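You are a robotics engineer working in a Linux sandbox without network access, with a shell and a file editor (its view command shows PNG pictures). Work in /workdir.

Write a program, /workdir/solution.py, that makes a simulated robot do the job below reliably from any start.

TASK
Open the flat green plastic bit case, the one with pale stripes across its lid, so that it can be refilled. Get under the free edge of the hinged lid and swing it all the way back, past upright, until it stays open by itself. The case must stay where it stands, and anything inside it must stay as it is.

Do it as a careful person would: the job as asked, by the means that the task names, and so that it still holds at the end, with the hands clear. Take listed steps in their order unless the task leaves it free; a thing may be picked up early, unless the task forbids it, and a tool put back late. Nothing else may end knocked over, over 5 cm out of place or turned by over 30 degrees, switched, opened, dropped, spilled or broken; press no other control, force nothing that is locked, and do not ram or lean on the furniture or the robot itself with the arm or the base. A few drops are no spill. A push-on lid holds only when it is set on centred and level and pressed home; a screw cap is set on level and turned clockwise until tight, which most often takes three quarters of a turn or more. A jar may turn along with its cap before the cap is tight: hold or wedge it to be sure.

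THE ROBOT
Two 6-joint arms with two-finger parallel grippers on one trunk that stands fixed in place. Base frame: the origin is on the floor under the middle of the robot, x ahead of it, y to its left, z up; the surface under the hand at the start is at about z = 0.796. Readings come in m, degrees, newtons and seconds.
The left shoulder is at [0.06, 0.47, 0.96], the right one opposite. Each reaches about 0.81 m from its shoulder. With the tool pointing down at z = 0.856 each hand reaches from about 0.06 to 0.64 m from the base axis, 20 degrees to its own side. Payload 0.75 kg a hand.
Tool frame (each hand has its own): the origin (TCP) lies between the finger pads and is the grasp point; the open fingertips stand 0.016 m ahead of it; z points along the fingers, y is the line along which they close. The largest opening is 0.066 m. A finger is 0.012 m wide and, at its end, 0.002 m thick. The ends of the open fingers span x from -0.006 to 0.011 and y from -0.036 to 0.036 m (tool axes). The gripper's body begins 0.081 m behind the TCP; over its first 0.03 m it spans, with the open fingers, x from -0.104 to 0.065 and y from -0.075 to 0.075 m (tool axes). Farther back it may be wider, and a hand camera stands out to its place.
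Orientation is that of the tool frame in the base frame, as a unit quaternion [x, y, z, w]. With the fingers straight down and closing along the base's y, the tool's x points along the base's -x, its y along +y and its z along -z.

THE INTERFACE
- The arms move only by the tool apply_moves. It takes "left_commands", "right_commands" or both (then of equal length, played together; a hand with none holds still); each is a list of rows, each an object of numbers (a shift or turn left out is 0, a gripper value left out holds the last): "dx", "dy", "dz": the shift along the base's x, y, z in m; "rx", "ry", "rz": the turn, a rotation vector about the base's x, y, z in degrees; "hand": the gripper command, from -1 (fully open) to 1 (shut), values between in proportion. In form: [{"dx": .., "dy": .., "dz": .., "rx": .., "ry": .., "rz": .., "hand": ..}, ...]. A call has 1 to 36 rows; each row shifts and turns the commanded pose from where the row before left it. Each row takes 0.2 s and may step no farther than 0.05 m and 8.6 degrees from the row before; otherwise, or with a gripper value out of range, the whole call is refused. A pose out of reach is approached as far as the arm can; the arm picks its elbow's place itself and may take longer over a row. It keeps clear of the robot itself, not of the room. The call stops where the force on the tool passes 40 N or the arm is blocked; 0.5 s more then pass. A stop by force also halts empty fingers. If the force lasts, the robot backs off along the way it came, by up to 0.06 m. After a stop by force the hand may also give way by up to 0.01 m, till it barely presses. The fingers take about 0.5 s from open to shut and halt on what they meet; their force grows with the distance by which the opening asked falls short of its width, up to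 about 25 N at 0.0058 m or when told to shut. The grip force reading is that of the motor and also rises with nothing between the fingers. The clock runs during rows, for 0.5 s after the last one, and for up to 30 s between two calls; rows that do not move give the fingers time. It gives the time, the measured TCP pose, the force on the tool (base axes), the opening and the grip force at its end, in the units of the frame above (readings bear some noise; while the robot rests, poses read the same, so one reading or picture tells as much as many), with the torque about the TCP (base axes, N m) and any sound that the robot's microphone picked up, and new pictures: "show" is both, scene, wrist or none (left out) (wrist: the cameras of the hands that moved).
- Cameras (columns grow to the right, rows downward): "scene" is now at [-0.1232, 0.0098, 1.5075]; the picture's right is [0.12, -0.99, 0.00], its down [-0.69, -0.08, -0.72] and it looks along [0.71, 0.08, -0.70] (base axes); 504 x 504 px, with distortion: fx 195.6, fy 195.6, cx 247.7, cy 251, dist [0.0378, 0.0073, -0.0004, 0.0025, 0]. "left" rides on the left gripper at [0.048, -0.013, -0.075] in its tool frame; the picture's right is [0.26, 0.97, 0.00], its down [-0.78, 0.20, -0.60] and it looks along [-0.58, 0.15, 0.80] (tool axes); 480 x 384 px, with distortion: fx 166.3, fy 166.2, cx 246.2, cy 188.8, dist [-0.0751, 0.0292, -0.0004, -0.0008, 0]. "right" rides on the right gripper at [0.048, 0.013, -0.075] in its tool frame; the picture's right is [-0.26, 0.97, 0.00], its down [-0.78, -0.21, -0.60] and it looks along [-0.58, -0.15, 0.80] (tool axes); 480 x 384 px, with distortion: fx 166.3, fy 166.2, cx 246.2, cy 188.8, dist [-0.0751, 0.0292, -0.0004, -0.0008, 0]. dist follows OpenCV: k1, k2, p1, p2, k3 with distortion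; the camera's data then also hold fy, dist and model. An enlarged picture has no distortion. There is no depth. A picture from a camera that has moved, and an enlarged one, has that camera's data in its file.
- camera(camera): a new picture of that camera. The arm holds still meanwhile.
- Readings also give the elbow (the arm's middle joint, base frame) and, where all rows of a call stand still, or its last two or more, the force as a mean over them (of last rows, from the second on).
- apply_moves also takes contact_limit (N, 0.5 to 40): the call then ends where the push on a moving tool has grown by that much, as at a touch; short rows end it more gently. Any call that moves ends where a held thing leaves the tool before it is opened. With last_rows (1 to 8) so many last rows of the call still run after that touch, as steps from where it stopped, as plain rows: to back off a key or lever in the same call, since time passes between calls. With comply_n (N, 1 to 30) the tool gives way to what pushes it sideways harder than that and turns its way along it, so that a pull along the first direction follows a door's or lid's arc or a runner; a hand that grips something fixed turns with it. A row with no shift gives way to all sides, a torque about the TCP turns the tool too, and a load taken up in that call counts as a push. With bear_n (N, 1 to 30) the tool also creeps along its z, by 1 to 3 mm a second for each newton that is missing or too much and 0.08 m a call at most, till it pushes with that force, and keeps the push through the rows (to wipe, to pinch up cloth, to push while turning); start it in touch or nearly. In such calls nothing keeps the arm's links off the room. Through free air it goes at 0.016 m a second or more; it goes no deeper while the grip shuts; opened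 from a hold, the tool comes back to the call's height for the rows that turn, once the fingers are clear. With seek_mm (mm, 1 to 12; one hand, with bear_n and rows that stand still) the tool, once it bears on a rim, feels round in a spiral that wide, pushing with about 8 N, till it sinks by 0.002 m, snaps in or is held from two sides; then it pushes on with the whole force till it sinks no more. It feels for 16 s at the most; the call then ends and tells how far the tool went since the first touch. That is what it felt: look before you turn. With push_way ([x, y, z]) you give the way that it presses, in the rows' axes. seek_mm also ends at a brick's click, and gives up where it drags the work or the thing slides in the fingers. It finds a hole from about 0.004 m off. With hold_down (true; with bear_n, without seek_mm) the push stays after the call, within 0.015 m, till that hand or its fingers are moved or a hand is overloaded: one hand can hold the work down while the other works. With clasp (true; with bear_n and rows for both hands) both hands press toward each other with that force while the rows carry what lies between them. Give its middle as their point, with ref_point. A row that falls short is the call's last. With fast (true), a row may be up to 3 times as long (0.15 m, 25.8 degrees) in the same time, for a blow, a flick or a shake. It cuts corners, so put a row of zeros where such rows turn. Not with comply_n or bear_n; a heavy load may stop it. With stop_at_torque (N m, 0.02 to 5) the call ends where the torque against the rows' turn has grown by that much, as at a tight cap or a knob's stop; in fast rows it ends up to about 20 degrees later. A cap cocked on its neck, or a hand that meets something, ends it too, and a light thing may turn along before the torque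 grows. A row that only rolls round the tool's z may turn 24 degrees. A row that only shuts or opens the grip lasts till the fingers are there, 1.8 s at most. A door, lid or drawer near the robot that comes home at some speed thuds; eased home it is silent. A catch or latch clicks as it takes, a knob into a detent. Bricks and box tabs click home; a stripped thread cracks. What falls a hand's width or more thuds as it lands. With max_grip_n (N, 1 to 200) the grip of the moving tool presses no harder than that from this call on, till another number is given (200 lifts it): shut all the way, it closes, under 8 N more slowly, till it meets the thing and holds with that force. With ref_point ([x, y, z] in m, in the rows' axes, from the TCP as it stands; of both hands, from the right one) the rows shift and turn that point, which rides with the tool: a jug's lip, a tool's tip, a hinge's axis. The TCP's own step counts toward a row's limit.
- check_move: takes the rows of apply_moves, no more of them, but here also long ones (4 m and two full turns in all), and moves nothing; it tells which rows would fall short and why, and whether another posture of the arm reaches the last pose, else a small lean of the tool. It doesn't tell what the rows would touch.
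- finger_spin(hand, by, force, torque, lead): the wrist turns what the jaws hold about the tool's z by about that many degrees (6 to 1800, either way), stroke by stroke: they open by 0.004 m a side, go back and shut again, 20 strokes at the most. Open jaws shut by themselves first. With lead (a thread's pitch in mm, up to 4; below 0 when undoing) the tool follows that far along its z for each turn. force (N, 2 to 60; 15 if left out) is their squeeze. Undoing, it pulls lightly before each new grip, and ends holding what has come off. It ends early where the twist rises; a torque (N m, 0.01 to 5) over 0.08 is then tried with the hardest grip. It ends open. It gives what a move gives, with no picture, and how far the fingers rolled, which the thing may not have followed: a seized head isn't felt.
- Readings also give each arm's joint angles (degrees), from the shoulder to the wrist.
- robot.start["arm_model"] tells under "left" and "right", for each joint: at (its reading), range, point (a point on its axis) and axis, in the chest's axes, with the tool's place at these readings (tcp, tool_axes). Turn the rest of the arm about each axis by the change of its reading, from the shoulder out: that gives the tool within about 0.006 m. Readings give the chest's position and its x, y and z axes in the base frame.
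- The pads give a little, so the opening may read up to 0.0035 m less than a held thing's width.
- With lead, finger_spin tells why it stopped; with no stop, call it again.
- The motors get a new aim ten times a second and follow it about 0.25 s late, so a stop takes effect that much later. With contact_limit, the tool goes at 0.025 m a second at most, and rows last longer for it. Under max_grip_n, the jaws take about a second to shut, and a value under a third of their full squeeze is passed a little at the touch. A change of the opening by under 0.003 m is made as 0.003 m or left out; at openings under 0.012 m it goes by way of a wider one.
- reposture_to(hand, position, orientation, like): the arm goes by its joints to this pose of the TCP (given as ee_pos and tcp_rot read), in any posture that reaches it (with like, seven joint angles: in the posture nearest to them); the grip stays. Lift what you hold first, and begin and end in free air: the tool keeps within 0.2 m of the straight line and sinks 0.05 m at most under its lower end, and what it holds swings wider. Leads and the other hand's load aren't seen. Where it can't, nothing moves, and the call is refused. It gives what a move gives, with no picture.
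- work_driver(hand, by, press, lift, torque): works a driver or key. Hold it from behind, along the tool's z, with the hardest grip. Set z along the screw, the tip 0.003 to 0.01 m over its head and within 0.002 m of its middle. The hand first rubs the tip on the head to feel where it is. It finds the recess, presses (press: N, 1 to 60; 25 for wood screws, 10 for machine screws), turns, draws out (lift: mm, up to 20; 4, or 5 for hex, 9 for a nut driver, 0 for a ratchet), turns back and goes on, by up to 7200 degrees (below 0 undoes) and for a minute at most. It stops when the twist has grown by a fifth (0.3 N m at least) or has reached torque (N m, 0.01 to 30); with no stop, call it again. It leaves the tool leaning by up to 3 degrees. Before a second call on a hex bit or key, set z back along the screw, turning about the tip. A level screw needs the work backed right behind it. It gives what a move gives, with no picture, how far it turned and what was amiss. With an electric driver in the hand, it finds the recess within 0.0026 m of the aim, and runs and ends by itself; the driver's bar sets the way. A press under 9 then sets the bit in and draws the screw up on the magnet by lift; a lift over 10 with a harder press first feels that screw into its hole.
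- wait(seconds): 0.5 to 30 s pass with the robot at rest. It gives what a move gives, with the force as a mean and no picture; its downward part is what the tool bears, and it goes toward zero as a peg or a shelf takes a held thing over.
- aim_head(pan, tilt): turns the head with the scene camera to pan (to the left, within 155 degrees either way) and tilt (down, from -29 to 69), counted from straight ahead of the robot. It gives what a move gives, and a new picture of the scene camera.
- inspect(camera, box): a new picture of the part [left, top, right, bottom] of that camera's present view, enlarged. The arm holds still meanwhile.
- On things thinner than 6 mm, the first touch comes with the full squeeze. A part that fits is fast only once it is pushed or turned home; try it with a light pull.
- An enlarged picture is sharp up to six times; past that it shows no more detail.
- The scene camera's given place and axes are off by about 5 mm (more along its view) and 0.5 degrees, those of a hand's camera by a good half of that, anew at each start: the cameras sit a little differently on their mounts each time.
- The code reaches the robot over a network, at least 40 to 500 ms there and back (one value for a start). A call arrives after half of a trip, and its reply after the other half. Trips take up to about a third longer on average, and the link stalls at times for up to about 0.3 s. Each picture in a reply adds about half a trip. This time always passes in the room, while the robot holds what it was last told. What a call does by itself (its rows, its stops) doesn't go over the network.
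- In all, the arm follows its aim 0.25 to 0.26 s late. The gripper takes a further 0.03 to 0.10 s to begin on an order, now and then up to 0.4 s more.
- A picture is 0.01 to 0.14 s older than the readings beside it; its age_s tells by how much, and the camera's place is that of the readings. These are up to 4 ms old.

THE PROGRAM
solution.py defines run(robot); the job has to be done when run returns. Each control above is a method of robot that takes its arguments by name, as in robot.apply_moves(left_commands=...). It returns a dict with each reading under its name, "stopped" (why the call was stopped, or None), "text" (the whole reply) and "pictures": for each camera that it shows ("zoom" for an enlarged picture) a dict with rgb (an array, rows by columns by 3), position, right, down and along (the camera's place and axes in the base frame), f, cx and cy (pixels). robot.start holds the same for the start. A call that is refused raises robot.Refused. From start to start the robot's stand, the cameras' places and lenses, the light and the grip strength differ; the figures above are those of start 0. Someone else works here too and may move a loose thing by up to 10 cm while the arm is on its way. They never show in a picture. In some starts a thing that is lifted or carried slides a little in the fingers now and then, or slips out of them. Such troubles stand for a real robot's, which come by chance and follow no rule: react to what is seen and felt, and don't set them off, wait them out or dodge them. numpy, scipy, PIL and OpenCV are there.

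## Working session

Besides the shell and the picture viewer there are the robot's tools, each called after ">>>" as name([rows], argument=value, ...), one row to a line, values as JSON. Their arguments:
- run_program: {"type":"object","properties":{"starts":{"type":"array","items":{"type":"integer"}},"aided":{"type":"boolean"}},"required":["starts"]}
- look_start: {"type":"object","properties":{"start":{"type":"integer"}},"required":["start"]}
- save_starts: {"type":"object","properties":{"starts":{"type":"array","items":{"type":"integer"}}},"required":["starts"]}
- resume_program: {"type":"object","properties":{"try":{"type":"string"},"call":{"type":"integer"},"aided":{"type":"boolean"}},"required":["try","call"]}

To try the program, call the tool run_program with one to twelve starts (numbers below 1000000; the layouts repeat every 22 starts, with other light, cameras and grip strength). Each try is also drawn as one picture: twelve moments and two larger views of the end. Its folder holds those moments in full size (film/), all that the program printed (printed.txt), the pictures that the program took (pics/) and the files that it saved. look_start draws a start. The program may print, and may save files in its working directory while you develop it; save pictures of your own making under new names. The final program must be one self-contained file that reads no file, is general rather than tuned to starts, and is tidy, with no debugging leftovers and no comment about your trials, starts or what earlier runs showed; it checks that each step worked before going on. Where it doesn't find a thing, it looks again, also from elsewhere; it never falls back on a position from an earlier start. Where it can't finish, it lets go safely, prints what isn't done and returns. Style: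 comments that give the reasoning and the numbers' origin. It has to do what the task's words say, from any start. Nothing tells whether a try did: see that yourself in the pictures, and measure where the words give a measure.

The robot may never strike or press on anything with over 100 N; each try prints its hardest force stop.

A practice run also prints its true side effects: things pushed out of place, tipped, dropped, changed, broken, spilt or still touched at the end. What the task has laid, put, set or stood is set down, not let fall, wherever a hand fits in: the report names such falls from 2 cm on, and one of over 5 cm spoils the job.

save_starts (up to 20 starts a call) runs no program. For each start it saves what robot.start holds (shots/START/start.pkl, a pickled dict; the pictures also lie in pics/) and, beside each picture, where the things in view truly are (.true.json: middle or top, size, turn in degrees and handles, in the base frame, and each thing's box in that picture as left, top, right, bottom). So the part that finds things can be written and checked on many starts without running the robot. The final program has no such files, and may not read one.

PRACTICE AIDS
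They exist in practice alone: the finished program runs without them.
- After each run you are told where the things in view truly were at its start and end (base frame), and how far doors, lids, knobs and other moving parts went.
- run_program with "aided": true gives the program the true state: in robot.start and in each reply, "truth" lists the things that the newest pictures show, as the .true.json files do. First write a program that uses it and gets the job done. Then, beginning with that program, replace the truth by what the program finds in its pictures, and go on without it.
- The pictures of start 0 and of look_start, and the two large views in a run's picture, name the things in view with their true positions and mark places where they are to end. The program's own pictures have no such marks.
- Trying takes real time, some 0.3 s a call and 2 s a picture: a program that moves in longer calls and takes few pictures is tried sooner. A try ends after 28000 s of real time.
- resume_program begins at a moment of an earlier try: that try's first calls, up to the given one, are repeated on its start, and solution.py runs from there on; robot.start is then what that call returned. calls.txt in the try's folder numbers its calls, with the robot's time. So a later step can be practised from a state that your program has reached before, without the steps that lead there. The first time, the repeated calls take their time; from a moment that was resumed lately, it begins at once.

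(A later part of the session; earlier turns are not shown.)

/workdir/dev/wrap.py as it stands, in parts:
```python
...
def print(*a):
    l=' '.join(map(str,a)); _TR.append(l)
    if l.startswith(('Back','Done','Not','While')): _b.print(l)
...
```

>>> run_program(starts=[52013,7314,90415,316,66017,418218,2519,733020,8121,14622,250023,999024])

```text
start 52013: the program ran to its end; ended at 94 s after 53 calls; force stops 0; side effects: none; picture: runs/014_start52013/film.png
truly, at the start (base frame, m): bit case lid middle [0.354, -0.002, 0.845], turned to 21.3 degrees (shut 0.0, open 100.0); solder spool middle [0.342, 0.013, 0.822], turned -90.0 degrees; green bit case middle [0.35, 0.0, 0.805], turned -90.0 degrees; black test probe middle [0.483, -0.199, 0.802], turned 91.0 degrees; red test probe middle [0.519, -0.214, 0.802], turned 87.0 degrees; soldering iron cord middle [0.523, 0.253, 0.805]; blue rag middle [0.579, 0.23, 0.81], its own corners [[0.61, 0.292, 0.797], [0.694, 0.174, 0.817], [0.592, 0.205, 0.834], [0.475, 0.336, 0.8]], 27% lying open
truly, at the end (base frame, m): bit case lid middle [0.433, -0.001, 0.881], turned to 100.0 degrees (shut 0.0, open 100.0); black test probe middle [0.483, -0.199, 0.802], turned 91.0 degrees; soldering iron cord middle [0.523, 0.253, 0.805]; red test probe middle [0.519, -0.214, 0.802], turned 87.0 degrees; solder spool middle [0.343, 0.013, 0.822], turned -90.0 degrees; green bit case middle [0.351, 0.0, 0.805], turned -90.0 degrees; blue rag middle [0.579, 0.23, 0.81], its own corners [[0.61, 0.292, 0.797], [0.694, 0.174, 0.817], [0.592, 0.205, 0.834], [0.475, 0.336, 0.8]], 27% lying open; black test lead middle [0.488, -0.508, 0.799]; blue test lead middle [0.515, -0.513, 0.799]; teal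 soldering iron middle [0.669, 0.35, 0.815], turned 0.0 degrees
truly, parts that move: bit case lid turns from 0 (shut) to 100 (open) degrees: 21.3 at the start, 21.3 to 100 on the way, 100 at the end
Done: the lid stands open by itself at 100 degrees.

start 7314: the program ran to its end; ended at 77 s after 55 calls; force stops 0; side effects: none; picture: runs/014_start7314/film.png
truly, at the start (base frame, m): bit case lid middle [0.354, 0.048, 0.845], turned to 21.3 degrees (shut 0.0, open 100.0); solder spool middle [0.342, 0.063, 0.822], turned -90.0 degrees; green bit case middle [0.35, 0.05, 0.805], turned -90.0 degrees; black test probe middle [0.483, -0.149, 0.802], turned 91.0 degrees; soldering iron cord middle [0.523, 0.303, 0.805]; red test probe middle [0.519, -0.164, 0.802], turned 87.0 degrees; blue rag middle [0.579, 0.28, 0.81], its own corners [[0.61, 0.342, 0.797], [0.694, 0.224, 0.817], [0.592, 0.255, 0.834], [0.475, 0.386, 0.8]], 27% lying open; cream power strip middle [0.659, 0.153, 0.813], turned -147.0 degrees; teal soldering iron middle [0.669, 0.4, 0.815], turned 0.0 degrees
truly, at the end (base frame, m): bit case lid middle [0.433, 0.048, 0.881], turned to 99.8 degrees (shut 0.0, open 100.0); solder spool middle [0.343, 0.063, 0.822], turned -90.0 degrees; black test probe middle [0.483, -0.149, 0.802], turned 91.0 degrees; soldering iron cord middle [0.523, 0.303, 0.805]; green bit case middle [0.35, 0.05, 0.805], turned -90.0 degrees; red test probe middle [0.519, -0.164, 0.802], turned 87.0 degrees; black test lead middle [0.488, -0.458, 0.799]; blue test lead middle [0.515, -0.463, 0.799]; blue rag middle [0.579, 0.28, 0.81], its own corners [[0.61, 0.342, 0.797], [0.694, 0.224, 0.817], [0.592, 0.255, 0.834], [0.475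, 0.386, 0.8]], 27% lying open; blackened glass fuse middle [0.555, 0.499, 0.799], turned -91.0 degrees
truly, parts that move: bit case lid turns from 0 (shut) to 100 (open) degrees: 21.3 at the start, 21.3 to 99.8 on the way, 99.8 at the end
Done: the lid stands open by itself at 100 degrees.

start 90415: the program ran to its end; ended at 80 s after 55 calls; force stops 0; side effects: none; picture: runs/014_start90415/film.png
truly, at the start (base frame, m): bit case lid middle [0.354, 0.048, 0.845], turned to 21.3 degrees (shut 0.0, open 100.0); solder spool middle [0.342, 0.063, 0.822], turned -90.0 degrees; green bit case middle [0.35, 0.05, 0.805], turned -90.0 degrees; black test probe middle [0.483, -0.149, 0.802], turned 91.0 degrees; red test probe middle [0.519, -0.164, 0.802], turned 87.0 degrees; soldering iron cord middle [0.523, 0.303, 0.805]; blue rag middle [0.579, 0.28, 0.81], its own corners [[0.61, 0.342, 0.797], [0.694, 0.224, 0.817], [0.592, 0.255, 0.834], [0.475, 0.386, 0.8]], 27% lying open; cream power strip middle [0.659, 0.153, 0.813], turned -147.0 degrees; teal soldering iron middle [0.669, 0.4, 0.815], turned 0.0 degrees
truly, at the end (base frame, m): bit case lid middle [0.432, 0.048, 0.881], turned to 99.5 degrees (shut 0.0, open 100.0); solder spool middle [0.343, 0.063, 0.822], turned -90.0 degrees; black test probe middle [0.483, -0.149, 0.802], turned 91.0 degrees; soldering iron cord middle [0.523, 0.303, 0.805]; green bit case middle [0.35, 0.05, 0.805], turned -90.0 degrees; red test probe middle [0.519, -0.164, 0.802], turned 87.0 degrees; black test lead middle [0.488, -0.458, 0.799]; blue rag middle [0.579, 0.28, 0.81], its own corners [[0.61, 0.342, 0.797], [0.694, 0.224, 0.817], [0.592, 0.255, 0.834], [0.475, 0.386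, 0.8]], 27% lying open; blue test lead middle [0.515, -0.463, 0.799]; blackened glass fuse middle [0.555, 0.499, 0.799], turned -91.0 degrees
truly, parts that move: bit case lid turns from 0 (shut) to 100 (open) degrees: 21.3 at the start, 21.3 to 99.5 on the way, 99.5 at the end
Done: the lid stands open by itself at 100 degrees.

start 316: the program ran to its end; ended at 83 s after 57 calls; force stops 0; side effects: none; picture: runs/014_start316/film.png
truly, at the start (base frame, m): bit case lid middle [0.354, -0.002, 0.845], turned to 21.3 degrees (shut 0.0, open 100.0); solder spool middle [0.342, 0.013, 0.822], turned -90.0 degrees; green bit case middle [0.35, 0.0, 0.805], turned -90.0 degrees; black test probe middle [0.483, -0.199, 0.802], turned 91.0 degrees; red test probe middle [0.519, -0.214, 0.802], turned 87.0 degrees; soldering iron cord middle [0.523, 0.253, 0.805]; blue rag middle [0.579, 0.23, 0.81], its own corners [[0.61, 0.292, 0.797], [0.695, 0.174, 0.817], [0.592, 0.205, 0.834], [0.476, 0.336, 0.8]], 27% lying open; cream power strip middle [0.659, 0.103, 0.813], turned -147.0 degrees; teal soldering iron middle [0.669, 0.35, 0.815], turned 0.0 degrees
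truly, at the end (base frame, m): bit case lid middle [0.433, -0.002, 0.881], turned to 100.0 degrees (shut 0.0, open 100.0); black test probe middle [0.483, -0.199, 0.802], turned 91.0 degrees; soldering iron cord middle [0.523, 0.253, 0.805]; red test probe middle [0.519, -0.214, 0.802], turned 87.0 degrees; solder spool middle [0.343, 0.013, 0.822], turned -90.0 degrees; green bit case middle [0.35, 0.0, 0.805], turned -90.0 degrees; blue rag middle [0.579, 0.23, 0.81], its own corners [[0.61, 0.292, 0.797], [0.695, 0.174, 0.817], [0.592, 0.205, 0.834], [0.476, 0.336, 0.8]], 27% lying open; black test lead middle [0.488, -0.508, 0.799]; blue test lead middle [0.515, -0.513, 0.799]; teal soldering iron middle [0.669, 0.35, 0.815], turned 0.0 degrees
truly, parts that move: bit case lid turns from 0 (shut) to 100 (open) degrees: 21.3 at the start, 21.3 to 100 on the way, 100 at the end
Done: the lid stands open by itself at 100 degrees.

start 66017: the program ran to its end; ended at 85 s after 57 calls; force stops 0; side effects: none; picture: runs/014_start66017/film.png
truly, at the start (base frame, m): bit case lid middle [0.354, 0.048, 0.845], turned to 21.3 degrees (shut 0.0, open 100.0); solder spool middle [0.342, 0.063, 0.822], turned -90.0 degrees; green bit case middle [0.35, 0.05, 0.805], turned -90.0 degrees; soldering iron cord middle [0.523, 0.303, 0.805]; blue rag middle [0.579, 0.28, 0.81], its own corners [[0.61, 0.342, 0.797], [0.695, 0.224, 0.817], [0.592, 0.255, 0.834], [0.476, 0.386, 0.8]], 27% lying open; black test probe middle [0.483, -0.149, 0.802], turned 91.0 degrees; cream power strip middle [0.659, 0.153, 0.813], turned -147.0 degrees; red test probe middle [0.519, -0.164, 0.802], turned 87.0 degrees; soldering iron plug middle [0.712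, 0.183, 0.823], turned -147.0 degrees; teal soldering iron middle [0.669, 0.4, 0.815], turned 0.0 degrees
truly, at the end (base frame, m): bit case lid middle [0.433, 0.048, 0.881], turned to 99.7 degrees (shut 0.0, open 100.0); solder spool middle [0.343, 0.063, 0.822], turned -90.0 degrees; black test probe middle [0.483, -0.149, 0.802], turned 91.0 degrees; soldering iron cord middle [0.523, 0.303, 0.805]; green bit case middle [0.351, 0.05, 0.805], turned -90.0 degrees; red test probe middle [0.519, -0.164, 0.802], turned 87.0 degrees; black test lead middle [0.488, -0.458, 0.799]; blue rag middle [0.579, 0.28, 0.81], its own corners [[0.61, 0.342, 0.797], [0.695, 0.224, 0.817], [0.592, 0.255, 0.834], [0.476, 0.386, 0.8]], 27% lying open; blue test lead middle [0.515, -0.463, 0.799]; blackened glass fuse middle [0.555, 0.499, 0.799], turned -91.0 degrees
truly, parts that move: bit case lid turns from 0 (shut) to 100 (open) degrees: 21.3 at the start, 21.3 to 99.7 on the way, 99.7 at the end
Done: the lid stands open by itself at 100 degrees.

start 418218: the program ran to its end; ended at 86 s after 55 calls; force stops 0; side effects: none; picture: runs/014_start418218/film.png
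truly, at the start (base frame, m): bit case lid middle [0.354, -0.002, 0.845], turned to 21.3 degrees (shut 0.0, open 100.0); solder spool middle [0.342, 0.013, 0.822], turned -90.0 degrees; green bit case middle [0.35, 0.0, 0.805], turned -90.0 degrees; black test probe middle [0.483, -0.199, 0.802], turned 91.0 degrees; red test probe middle [0.519, -0.214, 0.802], turned 87.0 degrees; soldering iron cord middle [0.523, 0.253, 0.805]; blue rag middle [0.579, 0.23, 0.81], its own corners [[0.61, 0.292, 0.797], [0.694, 0.174, 0.817], [0.592, 0.205, 0.834], [0.475, 0.336, 0.8]], 27% lying open; cream power strip middle [0.659, 0.103, 0.813], turned -147.0 degrees; teal soldering iron middle [0.669, 0.35, 0.815], turned 0.0 degrees
truly, at the end (base frame, m): bit case lid middle [0.432, -0.002, 0.881], turned to 99.7 degrees (shut 0.0, open 100.0); black test probe middle [0.483, -0.199, 0.802], turned 91.0 degrees; soldering iron cord middle [0.523, 0.253, 0.805]; red test probe middle [0.519, -0.214, 0.802], turned 87.0 degrees; solder spool middle [0.343, 0.013, 0.822], turned -90.0 degrees; green bit case middle [0.35, 0.0, 0.805], turned -90.0 degrees; blue rag middle [0.579, 0.23, 0.81], its own corners [[0.61, 0.292, 0.797], [0.694, 0.174, 0.817], [0.592, 0.205, 0.834], [0.475, 0.336, 0.8]], 27% lying open; black test lead middle [0.488, -0.508, 0.799]; blue test lead middle [0.515, -0.513, 0.799]; teal soldering iron middle [0.669, 0.35, 0.815], turned 0.0 degrees
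truly, parts that move: bit case lid turns from 0 (shut) to 100 (open) degrees: 21.3 at the start, 21.3 to 99.7 on the way, 99.7 at the end
Done: the lid stands open by itself at 99 degrees.

start 2519: the program ran to its end; ended at 87 s after 55 calls; force stops 0; side effects: none; picture: runs/014_start2519/film.png
truly, at the start (base frame, m): bit case lid middle [0.354, -0.002, 0.845], turned to 21.3 degrees (shut 0.0, open 100.0); solder spool middle [0.342, 0.013, 0.822], turned -90.0 degrees; green bit case middle [0.35, 0.0, 0.805], turned -90.0 degrees; black test probe middle [0.483, -0.199, 0.802], turned 91.0 degrees; red test probe middle [0.519, -0.214, 0.802], turned 87.0 degrees; soldering iron cord middle [0.523, 0.253, 0.805]; blue rag middle [0.579, 0.23, 0.81], its own corners [[0.61, 0.292, 0.797], [0.694, 0.174, 0.817], [0.592, 0.205, 0.834], [0.475, 0.336, 0.8]], 27% lying open
truly, at the end (base frame, m): bit case lid middle [0.433, -0.001, 0.881], turned to 99.9 degrees (shut 0.0, open 100.0); black test probe middle [0.483, -0.199, 0.802], turned 91.0 degrees; soldering iron cord middle [0.523, 0.253, 0.805]; red test probe middle [0.519, -0.214, 0.802], turned 87.0 degrees; solder spool middle [0.343, 0.013, 0.822], turned -90.0 degrees; green bit case middle [0.35, 0.0, 0.805], turned -90.0 degrees; blue rag middle [0.579, 0.23, 0.81], its own corners [[0.61, 0.292, 0.797], [0.694, 0.174, 0.817], [0.592, 0.205, 0.834], [0.475, 0.336, 0.8]], 27% lying open; black test lead middle [0.488, -0.508, 0.799]; blue test lead middle [0.515, -0.513, 0.799]; teal soldering iron middle [0.669, 0.35, 0.815], turned 0.0 degrees
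truly, parts that move: bit case lid turns from 0 (shut) to 100 (open) degrees: 21.3 at the start, 21.3 to 99.9 on the way, 99.9 at the end
Done: the lid stands open by itself at 100 degrees.

start 733020: the program ran to its end; ended at 75 s after 55 calls; force stops 0; side effects: none; picture: runs/014_start733020/film.png
truly, at the start (base frame, m): bit case lid middle [0.354, -0.002, 0.845], turned to 21.3 degrees (shut 0.0, open 100.0); solder spool middle [0.342, 0.013, 0.822], turned -90.0 degrees; green bit case middle [0.35, 0.0, 0.805], turned -90.0 degrees; black test probe middle [0.483, -0.199, 0.802], turned 91.0 degrees; red test probe middle [0.519, -0.214, 0.802], turned 87.0 degrees; soldering iron cord middle [0.523, 0.253, 0.805]; blue rag middle [0.579, 0.23, 0.81], its own corners [[0.61, 0.292, 0.797], [0.694, 0.174, 0.817], [0.592, 0.205, 0.834], [0.475, 0.336, 0.8]], 27% lying open
truly, at the end (base frame, m): bit case lid middle [0.433, -0.002, 0.881], turned to 100.0 degrees (shut 0.0, open 100.0); soldering iron cord middle [0.523, 0.253, 0.805]; black test probe middle [0.483, -0.199, 0.802], turned 91.0 degrees; red test probe middle [0.519, -0.214, 0.802], turned 87.0 degrees; solder spool middle [0.343, 0.013, 0.822], turned -90.0 degrees; green bit case middle [0.35, 0.0, 0.805], turned -90.0 degrees; blue rag middle [0.579, 0.23, 0.81], its own corners [[0.61, 0.292, 0.797], [0.694, 0.174, 0.817], [0.592, 0.205, 0.834], [0.475, 0.336, 0.8]], 27% lying open; black test lead middle [0.488, -0.508, 0.799]; blue test lead middle [0.515, -0.513, 0.799]; teal soldering iron middle [0.669, 0.35, 0.815], turned 0.0 degrees
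truly, parts that move: bit case lid turns from 0 (shut) to 100 (open) degrees: 21.3 at the start, 21.3 to 100 on the way, 100 at the end
Done: the lid stands open by itself at 100 degrees.

start 8121: the program ran to its end; ended at 89 s after 53 calls; force stops 0; side effects: none; picture: runs/014_start8121/film.png
truly, at the start (base frame, m): bit case lid middle [0.404, -0.002, 0.845], turned to 21.3 degrees (shut 0.0, open 100.0); solder spool middle [0.392, 0.013, 0.822], turned -90.0 degrees; green bit case middle [0.4, 0.0, 0.805], turned -90.0 degrees; black test probe middle [0.533, -0.199, 0.802], turned 91.0 degrees; soldering iron cord middle [0.573, 0.253, 0.805]; red test probe middle [0.569, -0.214, 0.802], turned 87.0 degrees
truly, at the end (base frame, m): bit case lid middle [0.483, -0.002, 0.881], turned to 99.9 degrees (shut 0.0, open 100.0); solder spool middle [0.393, 0.013, 0.822], turned -90.0 degrees; black test probe middle [0.533, -0.199, 0.802], turned 91.0 degrees; soldering iron cord middle [0.573, 0.253, 0.805]; green bit case middle [0.4, 0.0, 0.805], turned -90.0 degrees; red test probe middle [0.569, -0.214, 0.802], turned 87.0 degrees; blue rag middle [0.629, 0.23, 0.81], its own corners [[0.66, 0.292, 0.797], [0.744, 0.174, 0.817], [0.642, 0.205, 0.834], [0.525, 0.336, 0.8]], 27% lying open; black test lead middle [0.538, -0.508, 0.799]
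truly, parts that move: bit case lid turns from 0 (shut) to 100 (open) degrees: 21.3 at the start, 21.3 to 99.9 on the way, 99.9 at the end
Done: the lid stands open by itself at 100 degrees.

start 14622: the program ran to its end; ended at 84 s after 55 calls; force stops 0; side effects: none; picture: runs/014_start14622/film.png
truly, at the start (base frame, m): bit case lid middle [0.354, -0.002, 0.845], turned to 21.3 degrees (shut 0.0, open 100.0); solder spool middle [0.342, 0.013, 0.822], turned -90.0 degrees; green bit case middle [0.35, 0.0, 0.805], turned -90.0 degrees; black test probe middle [0.483, -0.199, 0.802], turned 91.0 degrees; red test probe middle [0.519, -0.214, 0.802], turned 87.0 degrees; soldering iron cord middle [0.523, 0.253, 0.805]; blue rag middle [0.579, 0.23, 0.81], its own corners [[0.61, 0.292, 0.797], [0.694, 0.174, 0.817], [0.592, 0.205, 0.834], [0.475, 0.336, 0.8]], 27% lying open; cream power strip middle [0.659, 0.103, 0.813], turned -147.0 degrees; soldering iron plug middle [0.712, 0.134, 0.823], turned -147.0 degrees; teal soldering iron middle [0.669, 0.35, 0.815], turned 0.0 degrees
truly, at the end (base frame, m): bit case lid middle [0.433, -0.002, 0.881], turned to 99.8 degrees (shut 0.0, open 100.0); black test probe middle [0.483, -0.199, 0.802], turned 91.0 degrees; red test probe middle [0.519, -0.214, 0.802], turned 87.0 degrees; soldering iron cord middle [0.523, 0.253, 0.805]; solder spool middle [0.343, 0.013, 0.822], turned -90.0 degrees; green bit case middle [0.35, 0.0, 0.805], turned -90.0 degrees; blue rag middle [0.579, 0.23, 0.81], its own corners [[0.61, 0.292, 0.797], [0.694, 0.174, 0.817], [0.592, 0.205, 0.834], [0.475, 0.336, 0.8]], 27% lying open; black test lead middle [0.488, -0.508, 0.799]; blue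 test lead middle [0.515, -0.513, 0.799]; blackened glass fuse middle [0.555, 0.449, 0.799], turned -91.0 degrees; clear glass fuse middle [0.577, 0.454, 0.799], turned -83.0 degrees
truly, parts that move: bit case lid turns from 0 (shut) to 100 (open) degrees: 21.3 at the start, 21.3 to 99.8 on the way, 99.8 at the end
Done: the lid stands open by itself at 100 degrees.

start 250023: the program ran to its end; ended at 104 s after 55 calls; force stops 0; side effects: none; picture: runs/014_start250023/film.png
truly, at the start (base frame, m): bit case lid middle [0.354, 0.048, 0.845], turned to 21.3 degrees (shut 0.0, open 100.0); solder spool middle [0.342, 0.063, 0.822], turned -90.0 degrees; green bit case middle [0.35, 0.05, 0.805], turned -90.0 degrees; black test probe middle [0.483, -0.149, 0.802], turned 91.0 degrees; soldering iron cord middle [0.523, 0.303, 0.805]; red test probe middle [0.519, -0.164, 0.802], turned 87.0 degrees; blue rag middle [0.579, 0.28, 0.81], its own corners [[0.61, 0.342, 0.797], [0.695, 0.224, 0.817], [0.592, 0.255, 0.834], [0.476, 0.386, 0.8]], 27% lying open; cream power strip middle [0.659, 0.153, 0.813], turned -147.0 degrees; teal soldering iron middle [0.669, 0.4, 0.815], turned 0.0 degrees; soldering iron plug middle [0.712, 0.183, 0.823], turned -147.0 degrees
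truly, at the end (base frame, m): bit case lid middle [0.432, 0.048, 0.881], turned to 99.6 degrees (shut 0.0, open 100.0); solder spool middle [0.343, 0.063, 0.822], turned -90.0 degrees; black test probe middle [0.483, -0.149, 0.802], turned 91.0 degrees; soldering iron cord middle [0.523, 0.303, 0.805]; green bit case middle [0.35, 0.05, 0.805], turned -90.0 degrees; red test probe middle [0.519, -0.164, 0.802], turned 87.0 degrees; black test lead middle [0.488, -0.458, 0.799]; blue test lead middle [0.515, -0.463, 0.799]; blue rag middle [0.579, 0.28, 0.81], its own corners [[0.61, 0.342, 0.797], [0.695, 0.224, 0.817], [0.592, 0.255, 0.834], [0.476, 0.386, 0.8]], 27% lying open; blackened glass fuse middle [0.555, 0.499, 0.799], turned -91.0 degrees
truly, parts that move: bit case lid turns from 0 (shut) to 100 (open) degrees: 21.3 at the start, 21.3 to 99.6 on the way, 99.6 at the end
Done: the lid stands open by itself at 100 degrees.

start 999024: the program ran to its end; ended at 75 s after 53 calls; force stops 0; side effects: none; picture: runs/014_start999024/film.png
truly, at the start (base frame, m): bit case lid middle [0.354, 0.048, 0.845], turned to 21.3 degrees (shut 0.0, open 100.0); solder spool middle [0.342, 0.063, 0.822], turned -90.0 degrees; green bit case middle [0.35, 0.05, 0.805], turned -90.0 degrees; black test probe middle [0.483, -0.149, 0.802], turned 91.0 degrees; soldering iron cord middle [0.523, 0.303, 0.805]; red test probe middle [0.519, -0.164, 0.802], turned 87.0 degrees; blue rag middle [0.579, 0.28, 0.81], its own corners [[0.61, 0.342, 0.797], [0.694, 0.224, 0.817], [0.592, 0.255, 0.834], [0.475, 0.386, 0.8]], 27% lying open; cream power strip middle [0.659, 0.153, 0.813], turned -147.0 degrees
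truly, at the end (base frame, m): bit case lid middle [0.433, 0.048, 0.881], turned to 99.8 degrees (shut 0.0, open 100.0); solder spool middle [0.344, 0.063, 0.822], turned -91.0 degrees; black test probe middle [0.483, -0.149, 0.802], turned 91.0 degrees; soldering iron cord middle [0.523, 0.303, 0.805]; green bit case middle [0.351, 0.05, 0.805], turned -91.0 degrees; red test probe middle [0.519, -0.164, 0.802], turned 87.0 degrees; black test lead middle [0.488, -0.458, 0.799]; blue rag middle [0.579, 0.28, 0.81], its own corners [[0.61, 0.342, 0.797], [0.694, 0.224, 0.817], [0.592, 0.255, 0.834], [0.475, 0.386, 0.8]], 27% lying open; blue test lead middle [0.515, -0.463, 0.799]; blackened glass fuse middle [0.555, 0.499, 0.799], turned -91.0 degrees
truly, parts that move: bit case lid turns from 0 (shut) to 100 (open) degrees: 21.3 at the start, 21.3 to 99.8 on the way, 99.8 at the end
Done: the lid stands open by itself at 100 degrees.
```

```bash
cd /workdir && md5sum solution.py && ls runs | grep '^014_' && ls runs/$(ls runs | grep '^014_' | head -1) && ls runs/$(ls runs | grep '^014_' | head -1)/film && for d in runs/014_*; do echo "== $d"; tail -n 2 $d/printed.txt; done
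```

```text
6c8b71c859556be6d5791a4e9b7c6897  solution.py
014_start14622
014_start250023
014_start2519
014_start316
014_start418218
014_start52013
014_start66017
014_start7314
014_start733020
014_start8121
014_start90415
014_start999024
calls.txt
film
film.png
pics
printed.txt
solution.py
00_0s.png
01_0s.png
02_16s.png
03_22s.png
04_34s.png
05_40s.png
06_50s.png
07_55s.png
08_66s.png
09_71s.png
10_84s.png
11_84s.png
== runs/014_start14622
Done: the lid stands open by itself at 100 degrees.
== runs/014_start250023
Done: the lid stands open by itself at 100 degrees.
== runs/014_start2519
Done: the lid stands open by itself at 100 degrees.
== runs/014_start316
Done: the lid stands open by itself at 100 degrees.
== runs/014_start418218
Done: the lid stands open by itself at 99 degrees.
== runs/014_start52013
Done: the lid stands open by itself at 100 degrees.
== runs/014_start66017
Done: the lid stands open by itself at 100 degrees.
== runs/014_start7314
Done: the lid stands open by itself at 100 degrees.
== runs/014_start733020
Done: the lid stands open by itself at 100 degrees.
== runs/014_start8121
Done: the lid stands open by itself at 100 degrees.
== runs/014_start90415
Done: the lid stands open by itself at 100 degrees.
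== runs/014_start999024
Done: the lid stands open by itself at 100 degrees.
```

```bash
cd /workdir && python3 -c "
from PIL import Image, ImageDraw
import glob
ds=sorted(glob.glob('runs/014_*'))
ims=[]
for d in ds:
    f=sorted(glob.glob(d+'/film/*.png'))[-1]
    im=Image.open(f).convert('RGB'); im.thumbnail((480,480))
    ImageDraw.Draw(im).text((4,4),d.split('/')[-1],fill=(255,255,0))
    ims.append(im)
w,h=ims[0].size
T=Image.new('RGB',(w*4,h*3))
for i,im in enumerate(ims): T.paste(im,((i%4)*w,(i//4)*h))
T.save('/tmp/end_014.png'); print(T.size)
"
```

```text
(1920, 900)
```

View /tmp/end_014.png

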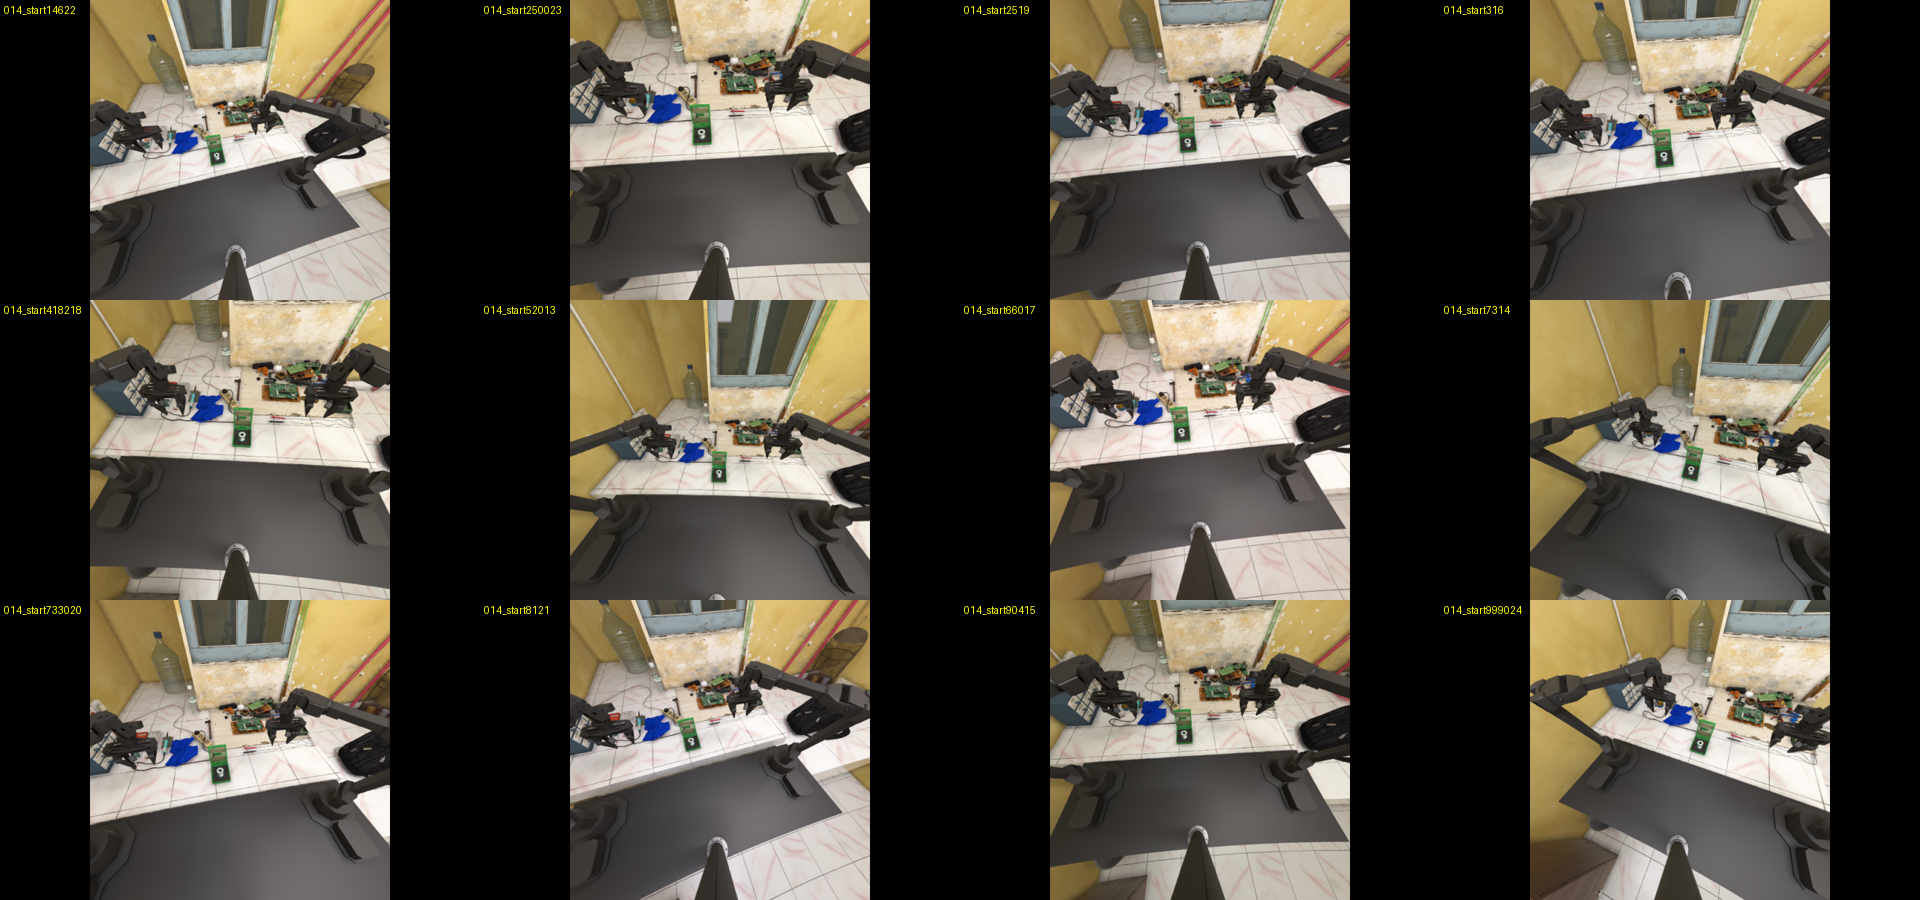

